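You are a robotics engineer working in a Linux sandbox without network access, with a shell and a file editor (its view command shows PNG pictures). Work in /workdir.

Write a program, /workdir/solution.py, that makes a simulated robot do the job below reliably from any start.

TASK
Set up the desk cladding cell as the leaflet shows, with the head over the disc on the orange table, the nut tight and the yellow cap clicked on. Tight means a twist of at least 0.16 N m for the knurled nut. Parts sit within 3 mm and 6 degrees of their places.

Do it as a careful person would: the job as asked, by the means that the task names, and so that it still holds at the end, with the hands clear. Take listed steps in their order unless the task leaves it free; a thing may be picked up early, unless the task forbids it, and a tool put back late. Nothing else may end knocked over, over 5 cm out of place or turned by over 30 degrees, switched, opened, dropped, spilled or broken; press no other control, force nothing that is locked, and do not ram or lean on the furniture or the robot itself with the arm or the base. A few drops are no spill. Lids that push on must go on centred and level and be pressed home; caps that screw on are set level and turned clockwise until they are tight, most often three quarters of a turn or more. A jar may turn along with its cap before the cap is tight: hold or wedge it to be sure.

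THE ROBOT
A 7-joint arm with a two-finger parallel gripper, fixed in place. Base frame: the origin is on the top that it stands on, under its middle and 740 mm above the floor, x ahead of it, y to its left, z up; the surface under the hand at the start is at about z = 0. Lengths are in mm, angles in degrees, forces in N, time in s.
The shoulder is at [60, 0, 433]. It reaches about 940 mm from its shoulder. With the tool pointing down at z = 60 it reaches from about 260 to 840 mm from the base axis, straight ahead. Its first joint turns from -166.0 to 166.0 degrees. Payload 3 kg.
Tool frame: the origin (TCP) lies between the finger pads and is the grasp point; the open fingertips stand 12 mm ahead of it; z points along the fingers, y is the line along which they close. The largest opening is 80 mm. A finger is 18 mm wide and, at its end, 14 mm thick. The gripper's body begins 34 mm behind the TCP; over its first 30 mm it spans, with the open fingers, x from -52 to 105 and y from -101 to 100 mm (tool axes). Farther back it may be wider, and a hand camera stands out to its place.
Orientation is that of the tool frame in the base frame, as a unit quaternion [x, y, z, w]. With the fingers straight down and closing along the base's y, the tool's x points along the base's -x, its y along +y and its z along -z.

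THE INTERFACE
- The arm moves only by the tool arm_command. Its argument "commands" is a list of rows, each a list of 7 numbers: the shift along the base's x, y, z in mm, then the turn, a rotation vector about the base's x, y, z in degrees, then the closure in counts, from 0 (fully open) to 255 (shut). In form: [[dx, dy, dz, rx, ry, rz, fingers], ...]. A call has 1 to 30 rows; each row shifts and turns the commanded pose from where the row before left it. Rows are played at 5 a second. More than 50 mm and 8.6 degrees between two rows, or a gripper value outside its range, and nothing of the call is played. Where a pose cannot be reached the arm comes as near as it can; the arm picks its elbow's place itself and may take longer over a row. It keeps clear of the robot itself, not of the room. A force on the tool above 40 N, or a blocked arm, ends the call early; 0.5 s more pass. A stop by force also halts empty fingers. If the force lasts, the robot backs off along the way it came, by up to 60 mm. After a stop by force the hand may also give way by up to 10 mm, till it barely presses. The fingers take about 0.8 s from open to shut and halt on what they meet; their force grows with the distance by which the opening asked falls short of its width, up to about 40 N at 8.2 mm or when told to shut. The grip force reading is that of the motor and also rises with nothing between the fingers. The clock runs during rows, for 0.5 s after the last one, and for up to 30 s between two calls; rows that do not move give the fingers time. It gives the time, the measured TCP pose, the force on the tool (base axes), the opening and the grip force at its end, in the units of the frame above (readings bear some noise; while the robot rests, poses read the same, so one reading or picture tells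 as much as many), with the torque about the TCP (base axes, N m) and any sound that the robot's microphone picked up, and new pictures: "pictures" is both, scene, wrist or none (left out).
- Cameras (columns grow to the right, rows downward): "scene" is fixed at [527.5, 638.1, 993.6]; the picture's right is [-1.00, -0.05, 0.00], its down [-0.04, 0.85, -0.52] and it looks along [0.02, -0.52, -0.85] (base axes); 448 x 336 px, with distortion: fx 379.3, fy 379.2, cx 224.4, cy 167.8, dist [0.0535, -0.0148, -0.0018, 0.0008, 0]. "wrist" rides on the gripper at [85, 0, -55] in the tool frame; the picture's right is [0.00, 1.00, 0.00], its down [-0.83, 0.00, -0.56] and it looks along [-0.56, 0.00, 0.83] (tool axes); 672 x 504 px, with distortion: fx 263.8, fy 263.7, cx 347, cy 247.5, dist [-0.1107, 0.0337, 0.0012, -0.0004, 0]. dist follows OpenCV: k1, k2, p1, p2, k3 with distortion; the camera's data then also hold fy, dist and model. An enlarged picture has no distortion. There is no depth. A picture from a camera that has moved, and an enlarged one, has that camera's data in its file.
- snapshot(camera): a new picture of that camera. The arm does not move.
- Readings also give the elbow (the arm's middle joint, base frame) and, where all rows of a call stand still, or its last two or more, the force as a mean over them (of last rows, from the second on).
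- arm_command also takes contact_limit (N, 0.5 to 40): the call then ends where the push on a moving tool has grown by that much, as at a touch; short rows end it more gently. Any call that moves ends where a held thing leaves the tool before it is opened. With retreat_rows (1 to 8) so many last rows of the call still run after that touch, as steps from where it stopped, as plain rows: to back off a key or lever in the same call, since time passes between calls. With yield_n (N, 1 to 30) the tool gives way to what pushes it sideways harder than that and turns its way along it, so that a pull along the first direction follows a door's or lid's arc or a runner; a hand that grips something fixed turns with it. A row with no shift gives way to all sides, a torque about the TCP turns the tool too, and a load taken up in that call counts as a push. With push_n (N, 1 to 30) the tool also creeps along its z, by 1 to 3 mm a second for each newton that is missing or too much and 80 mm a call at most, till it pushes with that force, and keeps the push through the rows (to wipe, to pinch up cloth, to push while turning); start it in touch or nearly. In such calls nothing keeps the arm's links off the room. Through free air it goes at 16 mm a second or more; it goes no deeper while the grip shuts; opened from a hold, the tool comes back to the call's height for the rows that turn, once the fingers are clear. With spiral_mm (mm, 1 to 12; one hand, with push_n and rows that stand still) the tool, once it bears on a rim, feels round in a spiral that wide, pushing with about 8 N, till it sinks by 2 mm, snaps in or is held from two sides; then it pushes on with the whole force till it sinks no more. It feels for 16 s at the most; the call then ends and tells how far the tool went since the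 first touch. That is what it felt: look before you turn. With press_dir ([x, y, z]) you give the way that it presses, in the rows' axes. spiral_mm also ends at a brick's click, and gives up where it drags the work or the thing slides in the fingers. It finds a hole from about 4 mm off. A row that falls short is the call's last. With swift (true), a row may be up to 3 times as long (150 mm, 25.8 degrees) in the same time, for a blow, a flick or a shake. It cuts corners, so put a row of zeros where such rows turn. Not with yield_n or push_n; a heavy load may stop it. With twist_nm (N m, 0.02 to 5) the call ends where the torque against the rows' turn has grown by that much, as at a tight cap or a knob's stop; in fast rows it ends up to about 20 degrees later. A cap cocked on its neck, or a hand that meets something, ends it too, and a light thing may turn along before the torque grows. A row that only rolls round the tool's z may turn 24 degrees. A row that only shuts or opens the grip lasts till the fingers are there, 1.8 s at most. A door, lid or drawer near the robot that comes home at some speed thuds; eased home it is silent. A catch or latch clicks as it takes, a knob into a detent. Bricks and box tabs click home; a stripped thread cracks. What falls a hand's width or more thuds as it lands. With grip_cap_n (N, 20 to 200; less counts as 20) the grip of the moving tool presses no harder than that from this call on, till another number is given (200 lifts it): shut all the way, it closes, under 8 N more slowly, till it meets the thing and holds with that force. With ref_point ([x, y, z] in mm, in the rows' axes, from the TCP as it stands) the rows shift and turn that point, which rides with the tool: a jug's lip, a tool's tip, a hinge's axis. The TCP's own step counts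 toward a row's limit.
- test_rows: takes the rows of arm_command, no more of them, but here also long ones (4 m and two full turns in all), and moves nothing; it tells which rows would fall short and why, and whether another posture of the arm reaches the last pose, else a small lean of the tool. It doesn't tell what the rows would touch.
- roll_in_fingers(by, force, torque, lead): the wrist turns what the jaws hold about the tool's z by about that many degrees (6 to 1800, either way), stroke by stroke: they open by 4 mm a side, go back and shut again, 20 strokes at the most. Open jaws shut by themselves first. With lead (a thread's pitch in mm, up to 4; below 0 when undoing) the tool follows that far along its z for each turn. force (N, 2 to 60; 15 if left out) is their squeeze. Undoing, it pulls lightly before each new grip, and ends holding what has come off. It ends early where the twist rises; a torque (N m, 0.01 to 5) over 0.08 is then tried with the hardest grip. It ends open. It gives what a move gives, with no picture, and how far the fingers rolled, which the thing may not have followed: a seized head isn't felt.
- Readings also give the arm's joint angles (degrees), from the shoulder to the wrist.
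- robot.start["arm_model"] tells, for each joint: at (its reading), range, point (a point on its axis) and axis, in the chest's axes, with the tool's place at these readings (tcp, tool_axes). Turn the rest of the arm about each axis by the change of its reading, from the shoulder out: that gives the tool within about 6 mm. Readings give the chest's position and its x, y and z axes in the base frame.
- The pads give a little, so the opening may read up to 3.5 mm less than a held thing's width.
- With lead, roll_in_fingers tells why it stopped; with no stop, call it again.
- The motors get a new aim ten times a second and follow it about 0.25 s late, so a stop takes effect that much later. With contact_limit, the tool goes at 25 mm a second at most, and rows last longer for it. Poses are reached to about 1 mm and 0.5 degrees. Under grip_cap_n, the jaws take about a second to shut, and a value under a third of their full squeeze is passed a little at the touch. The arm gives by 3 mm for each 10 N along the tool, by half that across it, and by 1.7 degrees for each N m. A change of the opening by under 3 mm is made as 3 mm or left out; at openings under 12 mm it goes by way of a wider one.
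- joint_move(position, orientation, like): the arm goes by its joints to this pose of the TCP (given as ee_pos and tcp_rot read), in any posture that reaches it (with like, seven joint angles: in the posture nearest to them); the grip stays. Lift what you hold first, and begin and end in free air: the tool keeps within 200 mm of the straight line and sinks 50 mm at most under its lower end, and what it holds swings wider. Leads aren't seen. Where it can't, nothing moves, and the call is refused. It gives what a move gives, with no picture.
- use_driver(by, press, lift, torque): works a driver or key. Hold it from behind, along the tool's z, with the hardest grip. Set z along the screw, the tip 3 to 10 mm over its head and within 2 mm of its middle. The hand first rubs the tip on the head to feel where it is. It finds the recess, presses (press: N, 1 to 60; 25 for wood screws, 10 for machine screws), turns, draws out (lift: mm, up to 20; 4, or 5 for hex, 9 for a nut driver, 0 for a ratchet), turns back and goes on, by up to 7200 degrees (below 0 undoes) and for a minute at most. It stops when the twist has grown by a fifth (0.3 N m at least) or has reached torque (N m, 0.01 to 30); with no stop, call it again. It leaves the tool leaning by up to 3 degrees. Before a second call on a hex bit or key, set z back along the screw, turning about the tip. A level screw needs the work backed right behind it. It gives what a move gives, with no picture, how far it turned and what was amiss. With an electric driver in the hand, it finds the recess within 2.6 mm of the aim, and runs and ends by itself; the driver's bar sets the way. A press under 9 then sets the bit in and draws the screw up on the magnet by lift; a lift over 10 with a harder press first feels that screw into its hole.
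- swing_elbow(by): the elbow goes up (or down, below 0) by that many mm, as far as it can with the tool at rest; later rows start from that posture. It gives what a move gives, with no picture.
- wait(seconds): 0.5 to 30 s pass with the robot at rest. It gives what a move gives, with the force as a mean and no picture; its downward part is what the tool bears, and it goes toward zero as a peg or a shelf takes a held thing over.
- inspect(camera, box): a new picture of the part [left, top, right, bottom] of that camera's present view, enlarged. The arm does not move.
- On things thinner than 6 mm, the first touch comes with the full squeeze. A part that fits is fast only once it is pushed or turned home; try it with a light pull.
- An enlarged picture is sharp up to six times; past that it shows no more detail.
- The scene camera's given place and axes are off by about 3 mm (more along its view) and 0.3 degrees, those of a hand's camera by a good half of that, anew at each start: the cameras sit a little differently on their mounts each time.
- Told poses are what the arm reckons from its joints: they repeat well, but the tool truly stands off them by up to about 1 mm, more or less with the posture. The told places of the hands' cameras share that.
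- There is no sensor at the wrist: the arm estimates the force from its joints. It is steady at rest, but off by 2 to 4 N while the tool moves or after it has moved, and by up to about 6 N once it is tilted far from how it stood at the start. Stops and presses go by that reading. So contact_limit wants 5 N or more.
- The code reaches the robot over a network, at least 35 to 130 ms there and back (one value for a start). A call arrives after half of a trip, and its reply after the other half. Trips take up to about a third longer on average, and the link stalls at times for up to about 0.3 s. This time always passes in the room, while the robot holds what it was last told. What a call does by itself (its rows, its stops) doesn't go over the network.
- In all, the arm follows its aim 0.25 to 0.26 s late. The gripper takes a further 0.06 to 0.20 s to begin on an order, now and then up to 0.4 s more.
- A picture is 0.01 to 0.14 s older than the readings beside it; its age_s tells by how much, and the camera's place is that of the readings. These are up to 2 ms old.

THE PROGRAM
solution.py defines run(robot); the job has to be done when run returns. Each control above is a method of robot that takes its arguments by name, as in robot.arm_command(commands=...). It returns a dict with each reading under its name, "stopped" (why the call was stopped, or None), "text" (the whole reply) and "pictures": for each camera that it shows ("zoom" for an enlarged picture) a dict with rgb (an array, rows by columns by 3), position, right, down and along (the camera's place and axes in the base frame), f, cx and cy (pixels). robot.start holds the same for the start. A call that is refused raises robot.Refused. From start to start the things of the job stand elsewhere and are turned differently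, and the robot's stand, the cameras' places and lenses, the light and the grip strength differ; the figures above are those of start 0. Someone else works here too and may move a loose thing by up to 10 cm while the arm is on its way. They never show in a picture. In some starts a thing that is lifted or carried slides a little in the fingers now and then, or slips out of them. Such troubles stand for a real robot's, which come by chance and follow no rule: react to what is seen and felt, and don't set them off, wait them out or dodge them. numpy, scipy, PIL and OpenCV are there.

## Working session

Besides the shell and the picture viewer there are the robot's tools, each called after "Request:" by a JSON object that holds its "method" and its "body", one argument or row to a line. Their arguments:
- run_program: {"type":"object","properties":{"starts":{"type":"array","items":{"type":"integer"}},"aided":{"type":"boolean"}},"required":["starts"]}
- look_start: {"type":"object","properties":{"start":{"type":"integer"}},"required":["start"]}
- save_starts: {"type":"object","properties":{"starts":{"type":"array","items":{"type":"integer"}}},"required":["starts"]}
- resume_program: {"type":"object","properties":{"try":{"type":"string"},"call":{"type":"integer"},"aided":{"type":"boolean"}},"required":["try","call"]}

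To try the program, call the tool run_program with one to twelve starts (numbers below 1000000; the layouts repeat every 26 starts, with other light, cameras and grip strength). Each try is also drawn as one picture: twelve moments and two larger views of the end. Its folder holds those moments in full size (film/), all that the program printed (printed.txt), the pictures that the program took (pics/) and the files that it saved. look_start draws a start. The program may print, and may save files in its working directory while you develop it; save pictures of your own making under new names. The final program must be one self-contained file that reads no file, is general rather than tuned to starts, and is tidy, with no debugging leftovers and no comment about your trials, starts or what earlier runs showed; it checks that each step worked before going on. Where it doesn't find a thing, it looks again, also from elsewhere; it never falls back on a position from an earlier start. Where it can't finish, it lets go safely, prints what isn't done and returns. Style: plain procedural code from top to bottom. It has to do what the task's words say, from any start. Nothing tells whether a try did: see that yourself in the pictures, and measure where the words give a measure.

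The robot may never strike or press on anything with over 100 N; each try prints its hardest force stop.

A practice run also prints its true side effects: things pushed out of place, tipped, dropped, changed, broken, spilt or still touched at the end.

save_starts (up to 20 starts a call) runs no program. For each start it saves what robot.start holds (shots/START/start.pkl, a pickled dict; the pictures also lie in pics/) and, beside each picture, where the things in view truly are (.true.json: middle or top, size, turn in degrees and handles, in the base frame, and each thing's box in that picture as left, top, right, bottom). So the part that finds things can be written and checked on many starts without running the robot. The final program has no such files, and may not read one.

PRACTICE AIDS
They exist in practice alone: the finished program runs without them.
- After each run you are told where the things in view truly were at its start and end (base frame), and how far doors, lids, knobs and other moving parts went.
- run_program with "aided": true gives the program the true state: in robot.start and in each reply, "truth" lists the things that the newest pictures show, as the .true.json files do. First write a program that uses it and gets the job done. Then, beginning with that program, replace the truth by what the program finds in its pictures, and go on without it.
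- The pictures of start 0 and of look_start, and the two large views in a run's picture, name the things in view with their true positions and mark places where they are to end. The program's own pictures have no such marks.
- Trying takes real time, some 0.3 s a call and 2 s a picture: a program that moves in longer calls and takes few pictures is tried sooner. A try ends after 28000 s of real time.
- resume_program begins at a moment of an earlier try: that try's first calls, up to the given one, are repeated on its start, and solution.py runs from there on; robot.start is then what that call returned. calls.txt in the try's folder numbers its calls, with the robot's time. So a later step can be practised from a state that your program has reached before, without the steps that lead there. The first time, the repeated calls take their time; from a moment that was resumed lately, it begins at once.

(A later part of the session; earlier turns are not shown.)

```bash
cd /workdir && cat src/30_arm.py src/40_pictures.py e3.py
```

```text
# ---------------------------------------------------------------- the arm's joints

def learn_arm(start):
    model, origin, axes = start["arm_model"], np.array(start["chest position"]), np.array(start["chest axes"])
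    S.rest = np.radians(model["at"])
    S.low, S.high = np.radians(np.array(model["range"]) + [4, -4]).T
    S.low[3] = np.radians(33)
    S.pivots, S.axes = np.array(model["point"]) @ axes + origin, unit(np.array(model["axis"]) @ axes)
    S.rest_tool = pose(np.array(model["tcp"]) @ axes + origin,
                       Rotation.from_matrix((np.array(model["tool_axes"]) @ axes).T).as_matrix())
    S.shoulder = S.pivots[0]


def forward(joints):
    """Tool poses, and the joints' pivots and axes, for rows of joint angles."""
    n = len(joints)
    R, shift = np.tile(np.eye(3), (n, 1, 1)), np.zeros((n, 3))
    pivots, axes = np.empty((n, 7, 3)), np.empty((n, 7, 3))
    for j in range(7):
        pivots[:, j], axes[:, j] = R @ S.pivots[j] + shift, R @ S.axes[j]
        K, a = np.cross(np.eye(3), S.axes[j]), (joints[:, j] - S.rest[j])[:, None, None]
        R = R @ (np.eye(3) + np.sin(a) * K + (1 - np.cos(a)) * (K @ K))
        shift = pivots[:, j] - R @ S.pivots[j]
    T = np.tile(np.eye(4), (n, 1, 1))
    T[:, :3, :3], T[:, :3, 3] = R, shift
    return T @ S.rest_tool, pivots, axes


def inverse(tools, joints, rounds=30):
    """Joint angles near the given ones for each tool pose, and whether they reach it."""
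    joints = np.clip(joints, S.low, S.high)
    for _ in range(rounds):
        T, pivots, axes = forward(joints)
        twist = Rotation.from_matrix(tools[:, :3, :3] @ T[:, :3, :3].transpose(0, 2, 1)).as_rotvec()
        error = np.concatenate([(tools[:, :3, 3] - T[:, :3, 3]) / 300, twist], 1)
        reached = np.linalg.norm(error, axis=1) < 0.002
        if reached.all():
            break
        J = np.concatenate([np.cross(axes, T[:, None, :3, 3] - pivots) / 300, axes], 2)
        for _ in range(2):
            step = (J @ np.linalg.solve(J.transpose(0, 2, 1) @ J + 5e-4 * np.eye(6), error[..., None]))[..., 0]
            J = J * ~((joints <= S.low) & (step < 0) | (joints >= S.high) & (step > 0))[..., None]
        joints = np.clip(joints + step / np.maximum(1, np.abs(step).max(1, keepdims=True) / 0.4), S.low, S.high)
    return joints, reached


def awkwardness(joints):
    room = np.degrees(np.minimum(joints - S.low, S.high - joints))
    return (1.2 * joints[..., 2] ** 2 + 0.4 * joints[..., 4] ** 2
            + (np.maximum(0, 1 - room / [15, 10, 15, 12, 15, 15, 25]) ** 2).sum(-1))


def postures(tools, ground=None):
    """The easiest joint angles for each tool pose and their awkwardness, infinite where there are none."""
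    tools = np.asarray(tools)
    seeds = np.radians([[-1.2 * swung, 15, swung, 115, 0, 45, roll] for swung in (0, -45, 45) for roll in (-150, -45, 60)])
    reach = tools[:, :2, 3] - S.shoulder[:2]
    start = seeds + np.arctan2(reach[:, 1], reach[:, 0])[:, None, None] * np.eye(7)[0]
    joints, reached = inverse(np.repeat(tools, len(seeds), 0), start.reshape(-1, 7))
    if ground is not None:
        reached &= arm_room(ground, joints) > 0
    cost = np.where(reached, awkwardness(joints), np.inf).reshape(len(tools), -1)
    best = np.arange(len(tools)), cost.argmin(1)
    return joints.reshape(len(tools), -1, 7)[best], cost[best]


# ---------------------------------------------------------------- room to move

MAP_CORNER, MAP_SIZE = np.array([-700, -1100]), (960, 1104)


def grow(heights, cells):
    return cv2.dilate(heights, cv2.getStructuringElement(cv2.MORPH_ELLIPSE, (2 * cells + 1, 2 * cells + 1)))


def map_index(points, pitch=2):
    index = ((points[..., :2] - MAP_CORNER) / pitch).astype(int)
    return tuple(np.clip(index[..., k], 0, MAP_SIZE[k] * 2 // pitch - 1) for k in (0, 1))


def height_map(without=()):
    """Heights of all known things on a 2 mm grid, widened by 2, 6 and 14 mm and by the arm's girth."""
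    heights = np.zeros(MAP_SIZE, np.float32)
    for name, T in S.things.items():
        if name not in without and name != S.held:
            shape = WOBBLY_NOZZLE if name == "nozzle" and T[2, 2] > 0.9 and T[2, 3] < 10 else SHAPES[name]
            points = apply(T, skin(shape, 4 if name in ("stand", "leaflet") else 1.4))
            np.maximum.at(heights, map_index(points), points[:, 2])
    tight = grow(heights, 1)
    wide = grow(tight, 2)
    coarse = heights.reshape(MAP_SIZE[0] // 4, 4, -1, 4).max((1, 3))
    girth = np.max([grow(coarse, cells) + rise for cells, rise in ((8, 22), (7, 42), (5, 57), (3, 63))], 0)
    return SimpleNamespace(bare=heights, tight=tight, wide=wide, roomy=grow(wide, 4), girth=girth)


def headroom(heights, poses, points):
    """For each pose, how far the points that ride with it stay above the heights."""
    world = points.astype(np.float32) @ poses[:, :3, :3].transpose(0, 2, 1).astype(np.float32) + poses[:, None, :3, 3]
    return (world[..., 2] - heights[map_index(world)]).min(1)


def arm_room(ground, joints):
    """How far the wrist, the forearm and the elbow stay above the things on the desk."""
    T, pivots, axes = forward(joints)
    wrist, side, back = pivots[:, 5], axes[:, 5], -axes[:, 4]
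    balls = np.stack([T[:, :3, 3] - 205 * T[:, :3, 2], wrist, wrist + 70 * side, wrist + 60 * (side + back),
                      wrist + 50 * side + 130 * back, wrist + 25 * side + 200 * back, wrist + 270 * back, pivots[:, 3]], 1)
    own_base = np.linalg.norm(balls[..., :2] - S.shoulder[:2], axis=-1) < 230
    own_base[:, :5] = False
    return np.where(own_base, 99, balls[..., 2] - ground.girth[map_index(balls, 8)]).min(1)


def carried_points():
    points = [skin(HAND, 14), skin(fingers(S.opening), 10)]
    if S.held:
        points.append(apply(S.in_hand, skin(SHAPES[S.held], 9)))
    return np.concatenate(points)


# ---------------------------------------------------------------- moving

def note(reply):
    """Keeps the readings of a reply."""
    S.tool = pose(reply["ee_pos"], Rotation.from_quat(reply["tcp_rot"]).as_matrix())
    S.joints, S.opening, S.force = np.radians(reply["joint angles"]), reply["opening"], np.array(reply["force"])
    dbg_reply(reply)  #DBG
    return reply


def play(rows, **options):
    for first in range(0, len(rows), 30):
        commands = [[float(v) for v in row] + [S.closure] for row in rows[first:first + 30]]
        reply = note(S.robot.arm_command(commands=commands, **options))
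        if reply["stopped"] or "fell short" in reply["text"]:
            break
    return reply


def rows_to(tool, stride):
    step = np.concatenate([tool[:3, 3] - S.tool[:3, 3], rotation_between(S.tool, tool)])
    n = int(max(np.linalg.norm(step[:3]) / stride, np.linalg.norm(step[3:]) / 8)) + 1
    return [step / n] * n


def off_by(tool):
    return np.linalg.norm(tool[:3, 3] - S.tool[:3, 3]), np.linalg.norm(rotation_between(S.tool, tool))


def check_arrival(tool, reply):
    if S.held and S.opening < S.held_width - 4:
        raise Trouble(f"the {S.held} slipped out of the fingers")
    shift, twist = off_by(tool)
    if reply["stopped"] or shift > 6 or twist > 3:
        raise Trouble(f"the arm stopped {shift:.0f} mm short: {reply['stopped']}")


def line(tool, stride=30, **options):
    check_arrival(tool, play(rows_to(tool, stride), **options))


def settle(tool, within=0.2):
    """Goes to a pose in a straight line and takes out what the servos leave over."""
    for _ in range(5):
        shift, twist = off_by(tool)
        if shift < within and twist < within:
            break
        line(tool)


def set_jaws(opening):
    S.closure = int(round(255 * (1 - np.clip(opening, 0, 80) / 80.2)))
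    return play([np.zeros(6)] * 2)


def by_joints(tool, joints):
    try:
        reply = S.robot.joint_move(position=tool[:3, 3].tolist(), like=np.degrees(joints).tolist(),
                                   orientation=Rotation.from_matrix(tool[:3, :3]).as_quat().tolist())
    except S.robot.Refused as refusal:
        raise Trouble(f"the arm can't go there: {refusal}")
    check_arrival(tool, note(reply))


def sweep(first, last):
    """Joint angles at short steps along the way between two postures."""
    return np.linspace(first, last, int(np.abs(last - first).max() / 0.03) + 2)


def ways_up(tool, joints, ground, points):
    """Poses from this one upward, each with its joint angles; they edge outward where the arm folds too far."""
    ways = [(tool, joints)]
    outward = unit((tool[:3, 3] - S.shoulder) * [1, 1, 0])
    while tool[2, 3] < 430:
        options = np.array([pose(Z * 45 + outward * out) @ tool for out in (0, 20, 45, -20, -45)])
        reached_by, good = inverse(options, np.tile(joints, (len(options), 1)))
        good &= np.abs(reached_by - joints).max(1) < 0.5
        good[1:] &= headroom(ground.wide, lifted(options[1:], -35), points) > 0
        if not good.any():
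            break
        tool, joints = options[good.argmax()], reached_by[good.argmax()]
        ways.append((tool, joints))
    return ways


def travel(tool, joints, ground):
    """Goes to a pose in free air: up, across by the joints as low as is clear, and down."""
    points = carried_points()
    ups, downs = ways_up(S.tool, S.joints, ground, points), ways_up(tool, joints, ground, points)
    for i, j in sorted(np.ndindex(len(ups), len(downs)), key=sum):
        path = sweep(ups[i][1], downs[j][1])
        poses = forward(path)[0]
        if arm_room(ground, path).min() > 5 and headroom(ground.roomy, poses, points).min() > 18:
            break
    else:
        raise Trouble("there is no clear way for the arm")
    log("travel", i, j, "to", tool[:3, 3], "q", np.degrees(joints).round())  #DBG
    if i:
        play_through([way[0] for way in ups[1:i + 1]])
    length = np.linalg.norm(np.diff(poses[:, :3, 3], axis=0), axis=1).sum()
    for k in np.linspace(0, len(path) - 1, int(length / 350) + 2)[1:-1].astype(int):
        by_joints(poses[k], path[k])
    by_joints(*downs[j])
    if j:
        play_through([way[0] for way in downs[j - 1::-1]])


def play_through(tools):
    rows = []
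    for before, after in zip([S.tool] + tools, tools):
        rows += [np.concatenate([after[:3, 3] - before[:3, 3], rotation_between(before, after)]) / 2] * 2
    check_arrival(tools[-1], play(rows))


# ---------------------------------------------------------------- pictures

def make_view(picture, on_hand=True):
    told = pose(picture["position"], Rotation.from_matrix(
        np.stack([picture["right"], picture["down"], picture["along"]], 1)).as_matrix())
    rgb = np.asarray(picture["rgb"])
    view = SimpleNamespace(told=told, T=told @ nudge(S.mount_error) if on_hand else told, f=picture["f"],
                           centre=np.array([picture["cx"], picture["cy"]]), lens=picture.get("dist"), rgb=rgb,
                           log=cv2.GaussianBlur(np.log(rgb.astype(np.float32) + 25), (0, 0), 0.8), in_front={})
    if on_hand:
        view.tool = told @ np.linalg.inv(S.mount)
        view.in_front["hand"] = PALM + fingers(S.opening), view.tool
    return view


def project(view, points):
    local = unapply(view.T, points)
    flat = local[..., :2] / np.maximum(local[..., 2:], 1e-3)
    if view.lens is not None:
        k1, k2, p1, p2 = view.lens[:4]
        x, y = flat[..., 0], flat[..., 1]
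        r2 = np.minimum(x * x + y * y, 6)
        gain = 1 + k1 * r2 + k2 * r2 * r2
        flat = np.stack([x * gain + 2 * p1 * x * y + p2 * (r2 + 2 * x * x),
                         y * gain + p1 * (r2 + 2 * y * y) + 2 * p2 * x * y], -1)
    return view.centre + view.f * flat


def in_picture(view, pixels, border=3):
    return ((pixels > border) & (pixels < np.array(view.rgb.shape[1::-1]) - 1 - border)).all(-1)


def sample(image, pixels):
    """An image's values at any array of pixel places."""
    flat = pixels.reshape(-1, 2).astype(np.float32)
    grid = np.concatenate([flat, np.zeros((-len(flat) % 2048, 2), np.float32)]).reshape(-1, 2048, 2)
    values = cv2.remap(image, grid, None, cv2.INTER_LINEAR, borderMode=cv2.BORDER_REPLICATE)
    return values.reshape(grid.size // 2, -1)[:len(flat)].reshape(pixels.shape[:-1] + (-1,))


def picture_of(points=None, margin=0, camera="wrist"):
    """A new view, enlarged round the given points if there are any."""
    if points is None:
        picture = S.robot.snapshot(camera=camera)["pictures"][camera]
    else:
        whole = S.cameras[camera]
        if camera == "wrist":
            whole.T = S.tool @ S.mount
        size = np.array(whole.rgb.shape[1::-1])
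        pixels = np.clip(project(whole, points), 0, size)
        spare = margin * whole.f / np.linalg.norm(np.mean(points, 0) - whole.T[:3, 3])
        half = size / 2 * np.clip(((np.ptp(pixels, axis=0) + 2 * spare + 8) / size).max(), 1 / 6, 0.98)
        centre = np.clip((pixels.min(0) + pixels.max(0)) / 2, half, size - half)
        frame = np.concatenate([centre - half, centre + half]).round().astype(int).tolist()
        picture = S.robot.inspect(camera=camera, box=frame)["pictures"]["zoom"]
    view = make_view(picture, camera == "wrist")
    if S.held:
        view.in_front[S.held] = SHAPES[S.held], S.tool @ S.in_hand
    return view


def look_down(spot, height, ground):
    """Takes the hand's camera over a spot of the desk, or as near as the arm gets."""
    tools, costs = [], []
    inward = unit((S.shoulder - spot) * [1, 1, 0])
    for back in -160, -80, 0, 80, 160, 240, 320:
        eye = np.array([*spot[:2], height]) + back * inward
        for yaw in range(0, 360, 45):
            R = swing(-Z, unit(spot - eye)) @ turn(Z, yaw) @ turn(Y, 16) @ DOWN
            tools.append(pose(eye - R @ S.mount[:3, 3], R))
            costs.append(abs(back) / 60)
    joints, effort = postures(tools, ground)
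    cost = costs + effort + 0.3 * np.abs(joints - S.joints).max(1)
    cost[headroom(ground.roomy, np.array(tools), carried_points()) < 25] = np.inf
    if not np.isfinite(cost.min()):
        raise Trouble("the camera can't be taken there")
    travel(tools[cost.argmin()], joints[cost.argmin()], ground)


def overview():
    """A view, enlarged twice, of what lies ahead of the fingers."""
    width, height = S.cameras["wrist"].rgb.shape[1::-1]
    frame = [width // 4, height // 14, 3 * width // 4, height // 14 + height // 2]
    return make_view(S.robot.inspect(camera="wrist", box=frame)["pictures"]["zoom"])


def begin(robot):
    S.robot, S.held, S.closure, S.mount_error = robot, None, 0, np.zeros(6)
    S.things = {"stand": pose()}
    learn_arm(robot.start)
    note(robot.start)
    S.cameras = {name: make_view(picture, False) for name, picture in robot.start["pictures"].items()}
    S.mount = np.linalg.inv(S.tool) @ S.cameras["wrist"].T


def slim(v):
    d=dict(vars(v)); d.pop('log'); d['in_front']={k:(s,T) for k,(s,T) in v.in_front.items()}; return d
def run(robot):
    begin(robot)
    g=[t for t in robot.start['truth'] if 'guard' in t['name']][0]
    C=pose([*g['centre'][:2],0],turn(Z,g['yaw']))@pose([-15,172,0])
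    for n in ('cell','rack','holder'): S.things[n]=C
    S.things['leaflet']=C@pose([218,320,0],turn(Y,27))
    for n,T in zip(['guard']+PANELS,RACK_SLOTS): S.things[n]=C@T
    ground=height_map()
    out={'C':C,'mount':S.mount,'survey':[],'calib':[]}
    try:
        look_down(C[:3,3],480,ground); out['first']=slim(picture_of())
        tools=[pose([*C[:2,3],300],turn(Z,y)@DOWN) for y in range(0,360,15)]
        q,c=postures(tools,ground); k=np.argmin(c+3*np.abs(q[:,6]-np.radians(-180)))
        travel(tools[k],q[k],ground)
        for i in range(4):
            if i: by_joints(S.tool@pose(rotation=turn(Z,90)),S.joints+np.radians(90)*np.eye(7)[6])
            out['calib'].append(slim(picture_of(apply(C,skin(SHAPES['cell'],20)))))
        for x,y in ((80,-20),(80,200),(80,420),(-170,420),(-170,200),(-170,-20)):
            look_down(apply(C,[x,y,0]),480,ground); out['survey'].append(slim(overview()))
        T=lifted(S.tool,-60)
        for k in range(3):
            T=pose([5,3,-20])@T; line(T); log('settle0',off_by(T))
            for i in range(3): line(T); log('settle',off_by(T))
    except Trouble as e: log('TROUBLE',e)
    dump('data',out)
```

```bash
cd /workdir && cat geo.py dimfit.py mont.py && cat runs/006_start0/log.txt | tail -30 && ls runs/006_start0 runs/006_start0/pics
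```

```text
import numpy as np, cv2
from scipy.spatial.transform import Rotation as Rot

def box(x, y, z0, z1, a, b, a1=None, b1=None, cut=0):
    return [0, x, y, z0, z1, a, b, a if a1 is None else a1, b if b1 is None else b1, cut]

def rod(x, y, z0, z1, r, r1=None, cut=0):
    r1 = r if r1 is None else r1
    return [1, x, y, z0, z1, r, r, r1, r1, cut]

def pose(p=(0, 0, 0), R=None):
    T = np.eye(4)
    T[:3, 3] = p
    if R is not None:
        T[:3, :3] = R
    return T

def turn(axis, degrees):
    return Rot.from_rotvec(np.radians(degrees) * np.asarray(axis, float)).as_matrix()

def apply(T, P):
    return np.asarray(P, float) @ T[:3, :3].T + T[:3, 3]

def unapply(T, P):
    return (np.asarray(P, float) - T[:3, 3]) @ T[:3, :3]

def distance(shape, P):
    P = np.asarray(P, np.float32)
    x, y, z = P[..., 0], P[..., 1], P[..., 2]
    solid = np.full(x.shape, 1e4, np.float32)
    hollow = solid.copy()
    for kind, cx, cy, z0, z1, a0, b0, a1, b1, cut in shape:
        dz = np.maximum(z0 - z, z - z1)
        a, b, slant = a0, b0, 1.0
        if a0 != a1 or b0 != b1:
            w = np.clip((z - z0) / (z1 - z0), 0, 1)
            a, b = a0 + (a1 - a0) * w, b0 + (b1 - b0) * w
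        if kind:
            dx = dy = np.hypot(x - cx, y - cy) - a
            out = np.maximum(dx, 0) ** 2
        else:
            dx, dy = np.abs(x - cx) - a, np.abs(y - cy) - b
            out = np.maximum(dx, 0) ** 2 + np.maximum(dy, 0) ** 2
        d = np.sqrt(out + np.maximum(dz, 0) ** 2) + np.minimum(np.maximum(np.maximum(dx, dy), dz), 0)
        if cut:
            hollow = np.minimum(hollow, d)
        else:
            solid = np.minimum(solid, d)
    return np.maximum(solid, -hollow)

def outline(shape, eye, step, like=None):
    points, tangents = [], []
    def line(p, q, length):
        n = int(np.clip(length / step, 1, 60))
        p, q = np.array(p, float), np.array(q, float)
        points.append(p + ((np.arange(n) + 0.5) / n)[:, None] * (q - p))
        tangents.append(np.tile((q - p) / (np.linalg.norm(q - p) + 1e-9), (n, 1)))
    for (kind, x, y, z0, z1, a0, b0, a1, b1, cut), ref in zip(shape, like or shape):
        h = ref[4] - ref[3]
        if kind:
            for z, r, r_ref in ((z0, a0, ref[5]), (z1, a1, ref[7])):
                n = int(np.clip(6.28 * r_ref / step, 16, 90))
                c, s = np.cos(np.arange(n) * 2 * np.pi / n), np.sin(np.arange(n) * 2 * np.pi / n)
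                points.append(np.stack([x + r * c, y + r * s, np.full(n, z)], 1))
                tangents.append(np.stack([-s, c, np.zeros(n)], 1))
            ratio = (ref[5] + (ref[7] - ref[5]) * (eye[2] - ref[3]) / h) / np.hypot(eye[0] - ref[1], eye[1] - ref[2])
            if abs(ratio) < 0.98 and not cut and h > 3:
                for sign in (-1, 1):
                    phi = np.arctan2(eye[1] - ref[2], eye[0] - ref[1]) + sign * np.arccos(ratio)
                    c, s = np.cos(phi), np.sin(phi)
                    line([x + a0 * c, y + a0 * s, z0], [x + a1 * c, y + a1 * s, z1], h)
        else:
            for s in (-1, 1):
                for z, a, b in ((z0, a0, b0), (z1, a1, b1)):
                    line([x - a, y + s * b, z], [x + a, y + s * b, z], 2 * ref[5])
                    line([x + s * a, y - b, z], [x + s * a, y + b, z], 2 * ref[6])
                for u in (-1, 1):
                    line([x + s * a0, y + u * b0, z0], [x + s * a1, y + u * b1, z1], h)
    return np.concatenate(points), np.concatenate(tangents)

def hidden(shape, P, eye, slack=0.2):
    ray = eye - P
    length = np.linalg.norm(ray, axis=1)
    ray = ray / length[:, None]
    t = np.full(len(P), 0.5)
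    hit = np.zeros(len(P), bool)
    live = np.arange(len(P))
    for _ in range(60):
        d = distance(shape, P[live] + ray[live] * t[live, None])
        hit[live[d < -slack]] = True
        t[live] += np.maximum(d, np.minimum(0.5 + 0.1 * t[live], 2.0))
        live = live[(d >= -slack) & (t[live] < length[live])]
        if not len(live):
            break
    return hit

def project(view, P):
    d = unapply(view['T'], P)
    z = np.maximum(d[..., 2], 1e-3)
    x, y = d[..., 0] / z, d[..., 1] / z
    if view['dist'] is not None:
        k1, k2, p1, p2 = view['dist'][:4]
        r2 = np.minimum(x * x + y * y, 6.0)
        g = 1 + k1 * r2 + k2 * r2 * r2
        x, y = x * g + 2 * p1 * x * y + p2 * (r2 + 2 * x * x), y * g + p1 * (r2 + 2 * y * y) + 2 * p2 * x * y
    return np.stack([view['cx'] + view['f'] * x, view['cy'] + view['f'] * y], -1)

def sample(image, uv):
    flat = uv.reshape(-1, 2).astype(np.float32)
    pad = -len(flat) % 1024
    grid = np.concatenate([flat, np.zeros((pad, 2), np.float32)]).reshape(-1, 1024, 2)
    out = cv2.remap(image, grid, None, cv2.INTER_LINEAR, borderMode=cv2.BORDER_REPLICATE)
    return out.reshape(len(flat) + pad, -1)[:len(flat)].reshape(uv.shape[:-1] + (-1,))

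def make_view(pic):
    T = pose(pic['position'], Rot.from_matrix(np.stack([pic['right'], pic['down'], pic['along']], 1)).as_matrix())
    rgb = np.asarray(pic['rgb'])
    log = cv2.GaussianBlur(np.log(rgb.astype(np.float32) + 25), (0, 0), 0.8)
    return dict(T=T, told=T, f=pic['f'], cx=pic['cx'], cy=pic['cy'], dist=pic.get('dist'), rgb=rgb, log=log)

def in_picture(view, uv, border=3):
    h, w = view['rgb'].shape[:2]
    return (uv[..., 0] > border) & (uv[..., 0] < w - 1 - border) & (uv[..., 1] > border) & (uv[..., 1] < h - 1 - border)

def find_edges(view, P, tangents, reach):
    uv = project(view, P)
    along = project(view, P + 0.1 * tangents) - uv
    along /= np.linalg.norm(along, axis=1)[:, None] + 1e-9
    normal = along[:, ::-1] * [1, -1]
    scale = view['f'] / np.maximum(unapply(view['T'], P)[:, 2], 1)
    span = np.maximum(reach * scale, 2.0)
    n = int(min(np.ceil(span.max()), 40)) + 2
    pitch = np.maximum(span / (n - 2), 1.0)
    s = np.arange(-n, n + 1) * pitch[:, None]
    at = uv[:, None, None] + s[:, :, None, None] * normal[:, None, None] + np.array([-1.5, 0, 1.5])[:, None] * along[:, None, None]
    profile = sample(view['log'], at).mean(2)
    g = np.linalg.norm(profile[:, 2:] - profile[:, :-2], axis=2)
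    mid, s = g[:, 1:-1], s[:, 2:-2]
    peak = (mid >= g[:, :-2]) & (mid > g[:, 2:]) & (mid > 0.045) & (np.abs(s) <= span[:, None])
    score = peak * np.sqrt(np.minimum(mid, 0.4)) * np.exp(-1.5 * (s / span[:, None]) ** 2)
    k = score.argmax(1)
    i = np.arange(len(P))
    left, top, right = g[i, k], g[i, k + 1], g[i, k + 2]
    offset = s[i, k] + pitch * np.clip(0.5 * (left - right) / (left - 2 * top + right - 1e-9), -0.5, 0.5)
    weight = (score[i, k] > 0) * np.minimum(top / 0.15, 1)
    return uv + offset[:, None] * normal, normal, offset / scale, weight, scale
from geo import *
import json
np.set_printoptions(precision=2,suppress=True,linewidth=170)
def load(f):
    c=json.load(open(f+'.json')); c['rgb']=cv2.imread(f+'.png')[...,::-1].copy(); v=make_view(c); v['name']=f; return v
def small(x): return pose(x[:3],Rot.from_rotvec(np.radians(x[3:])).as_matrix())
def draw(view,items,scale=1):
    im=cv2.resize(view['rgb'][...,::-1].copy(),None,fx=scale,fy=scale,interpolation=cv2.INTER_CUBIC)
    for shape,T in items:
        eye=unapply(T,view['T'][:3,3]); P,_=outline(shape,eye,1.5)
        P=P[np.abs(distance(shape,P))<0.15]; P=P[~hidden(shape,P,eye)]
        uv=project(view,apply(T,P)); uv=uv[in_picture(view,uv)]
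        for u,v in np.round((uv+.5)*scale-.5).astype(int): im[v,u]=(0,255,0); im[min(v+1,im.shape[0]-1),u]=(255,0,255)
    return im
def dimfit(views,build,par,fixed=(),reaches=(4,3,3,2,2,1.2,1.2,.8,.8,.6),mount=None,sig=(0.4,0.04),msig=(2,0.2),psig=3):
    """build(par)->[(shape,T)]"""
    keys=[k for k in par if k not in fixed]; x0=np.array([par[k] for k in keys],float); x=x0.copy()
    m=np.zeros(6) if mount is None else mount.copy(); m0=m.copy(); e=np.zeros((len(views),6))
    for reach in reaches:
        cur={**par,**dict(zip(keys,x))}; items=build(cur)
        alts=[build({**cur,k:cur[k]+0.02}) for k in keys]
        N=len(keys)+6+6*len(views); H=np.zeros((N,N)); b=np.zeros(N); rs=[]
        for vi,v in enumerate(views):
            v['T']=v['told']@small(m+e[vi])
            for ii,(shape,T) in enumerate(items):
                eye=unapply(T,v['T'][:3,3]); P,D=outline(shape,eye,2.0)
                ok=(np.abs(distance(shape,P))<0.15)&in_picture(v,project(v,apply(T,P)))
                if ok.sum()<5: continue
                for s2,T2 in items:
                    if ok.any(): ok[ok]=~hidden(s2,unapply(T2,apply(T,P[ok])),unapply(T2,v['T'][:3,3]))
                if ok.sum()<5: continue
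                W=apply(T,P[ok]); tgt,nrm,off,w,sc=find_edges(v,W,D[ok]@T[:3,:3].T,reach)
                w=w/(1+(off/(reach/2.5))**2)**2; rs.append(off[w>0.1])
                u0=project(v,W); J=np.zeros((len(W),N))
                for j,alt in enumerate(alts):
                    if alt[ii][0]==shape and np.array_equal(alt[ii][1],T): continue
                    J[:,j]=((project(v,apply(alt[ii][1],outline(alt[ii][0],eye,2.0,shape)[0][ok]))-u0)*nrm).sum(1)/sc/0.02
                for j in range(6):
                    v2={**v,'T':v['told']@small(m+e[vi]+0.01*np.eye(6)[j])}
                    J[:,len(keys)+j]=J[:,len(keys)+6+6*vi+j]=((project(v2,W)-u0)*nrm).sum(1)/sc/0.01
                w=w/1.0**2; H+=J.T@(J*w[:,None]); b+=J.T@(w*off)
        pri=np.concatenate([np.full(len(keys),1/psig**2),np.repeat([1/msig[0]**2,1/msig[1]**2],3),np.tile(np.repeat([1/sig[0]**2,1/sig[1]**2],3),len(views))])
        C=np.linalg.inv(H+np.diag(pri)); d=C@(b-pri*np.concatenate([x-x0,m-m0,e.ravel()]))
        x+=d[:len(keys)]; m+=d[len(keys):len(keys)+6]; e+=d[len(keys)+6:].reshape(-1,6)
    for vi,v in enumerate(views): v['T']=v['told']@small(m+e[vi])
    print('median resid',np.median(np.abs(np.concatenate(rs))),'mount',m,'view err rms',np.sqrt((e**2).mean(0)))
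    print(', '.join(f"{k}={a:.2f}"+('?' if s>0.6 else '') for k,a,s in zip(keys,x,np.sqrt(np.diag(C)))))
    return {**par,**dict(zip(keys,x))},m
import sys, cv2, numpy as np
def mont(files, out, cols=3, scale=1.0, label=True):
    ims=[cv2.imread(f) if isinstance(f,str) else f for f in files]
    ims=[cv2.resize(i,None,fx=scale,fy=scale,interpolation=cv2.INTER_CUBIC if scale>1 else cv2.INTER_AREA) for i in ims]
    h=max(i.shape[0] for i in ims); w=max(i.shape[1] for i in ims)
    rows=(len(ims)+cols-1)//cols
    M=np.zeros((rows*h,cols*w,3),np.uint8)
    for k,i in enumerate(ims):
        y,x=(k//cols)*h,(k%cols)*w
        M[y:y+i.shape[0],x:x+i.shape[1]]=i
        if label and isinstance(files[k],str): cv2.putText(M,'/'.join(files[k].split('/')[-3:]),(x+2,y+12),cv2.FONT_HERSHEY_SIMPLEX,0.4,(255,255,0),1)
    cv2.imwrite(out,M)
if __name__=='__main__':
    mont(sys.argv[4:],sys.argv[1],int(sys.argv[2]),float(sys.argv[3]))
[24s 25r] travel 0 0 to [691.93 400.04 404.7 ] q [28. 45.  1. 55. 15. 85. 72.]
[26s 27r]    . [692.8, 399.2, 404.6] F [0.8, 0.9, -0.3] op 79.9 0.1 q [27 45  2 55 14 85 72]
[26s 29r] travel 0 0 to [555.06 292.1  404.7 ] q [ 24.  14.   4. 102.   7.  78.  26.]
[30s 30r]    . [555.4, 292.0, 404.8] F [-0.4, 0.1, -0.9] op 79.9 0.1 q [ 22  14   6 102   6  78  27]
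[30s 32r] travel 0 0 to [379.05 183.42 404.7 ] q [ 35. -20.  -3. 142.  -5.  74. -11.]
[32s 33r]    . [379.3, 183.4, 404.3] F [0.7, -1.9, -0.5] op 79.9 0.1 q [ 33 -20  -1 142  -4  74 -12]
[33s 35r]    . [384.1, 186.2, 324.7] F [-0.5, 0.3, -0.3] op 79.9 0.1 q [ 32 -12  -1 147  -4  61 -11]
[33s 35r] settle0 (np.float64(0.4898979485566194), np.float64(0.19721702721411746))
[34s 35r]    . [384.0, 186.2, 324.4] F [-0.6, 0.3, -0.3] op 79.9 0.1 q [ 32 -12  -1 147  -4  61 -11]
[34s 35r] settle (np.float64(0.37416573867740327), np.float64(0.1500355660603867))
[35s 36r]    . [384.9, 186.8, 324.2] F [-0.1, 0.1, -0.9] op 79.9 0.0 q [ 32 -12  -1 147  -4  61 -11]
[35s 36r] settle (np.float64(0.72801098892803), np.float64(0.1500355660603867))
[36s 36r]    . [384.9, 186.7, 324.2] F [-0.2, 0.2, -0.9] op 79.9 0.0 q [ 32 -12  -1 147  -4  61 -11]
[36s 36r] settle (np.float64(0.6782329983124925), np.float64(0.1500355660603867))
[37s 36r]    . [388.3, 189.0, 304.4] F [-0.3, 0.4, -0.2] op 79.9 0.2 q [ 32  -9  -1 147  -4  57 -11]
[37s 36r] settle0 (np.float64(1.0816653826391958), np.float64(0.5953950325410148))
[38s 37r]    . [389.5, 189.1, 304.0] F [-0.4, 0.4, -0.5] op 79.9 0.1 q [ 32  -9  -1 147  -5  58 -11]
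[38s 37r] settle (np.float64(0.4690415759823527), np.float64(0.2556207374470672))
[38s 38r]    . [389.4, 190.1, 304.0] F [-0.2, 0.2, -0.4] op 79.9 0.0 q [ 32  -9  -1 147  -5  57 -11]
[38s 38r] settle (np.float64(0.7681145747868504), np.float64(0.37858945942309835))
[39s 38r]    . [389.4, 189.1, 305.0] F [-0.4, 0.3, -0.5] op 79.9 0.1 q [ 32  -9  -1 147  -5  58 -11]
[39s 38r] settle (np.float64(0.7681145747868504), np.float64(0.2556207374470672))
[40s 39r]    . [394.0, 192.4, 283.6] F [-1.4, 0.1, -0.4] op 79.9 0.1 q [ 32  -5   0 147  -5  54 -10]
[40s 39r] settle0 (np.float64(0.7615773105863848), np.float64(0.15949385245641717))
[41s 39r]    . [394.2, 192.7, 284.9] F [-1.5, 0.0, -0.8] op 79.9 0.0 q [ 32  -6   0 147  -5  54 -11]
[41s 39r] settle (np.float64(0.6782329983124925), np.float64(0.37858945942309835))
[42s 40r]    . [394.2, 192.7, 284.8] F [-1.4, 0.2, -1.1] op 79.9 0.1 q [ 32  -6   0 147  -5  54 -10]
[42s 40r] settle (np.float64(0.5916079783099568), np.float64(0.1500355660603867))
[42s 40r]    . [395.2, 191.7, 283.7] F [-1.3, 0.1, -1.1] op 79.9 0.0 q [ 32  -5  -1 147  -5  54 -10]
[42s 40r] settle (np.float64(1.2884098726725164), np.float64(0.1500355660603867))
runs/006_start0:
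calls.txt
data.pkl
film
film.png
log.txt
pics
printed.txt
solution.py

runs/006_start0/pics:
000_scene.json
000_scene.png
000_wrist.json
000_wrist.png
002_wrist.json
002_wrist.png
005_zoom.json
005_zoom.png
007_zoom.json
007_zoom.png
010_zoom.json
010_zoom.png
012_zoom.json
012_zoom.png
015_zoom.json
015_zoom.png
017_zoom.json
017_zoom.png
019_zoom.json
019_zoom.png
022_zoom.json
022_zoom.png
024_zoom.json
024_zoom.png
027_zoom.json
027_zoom.png
```

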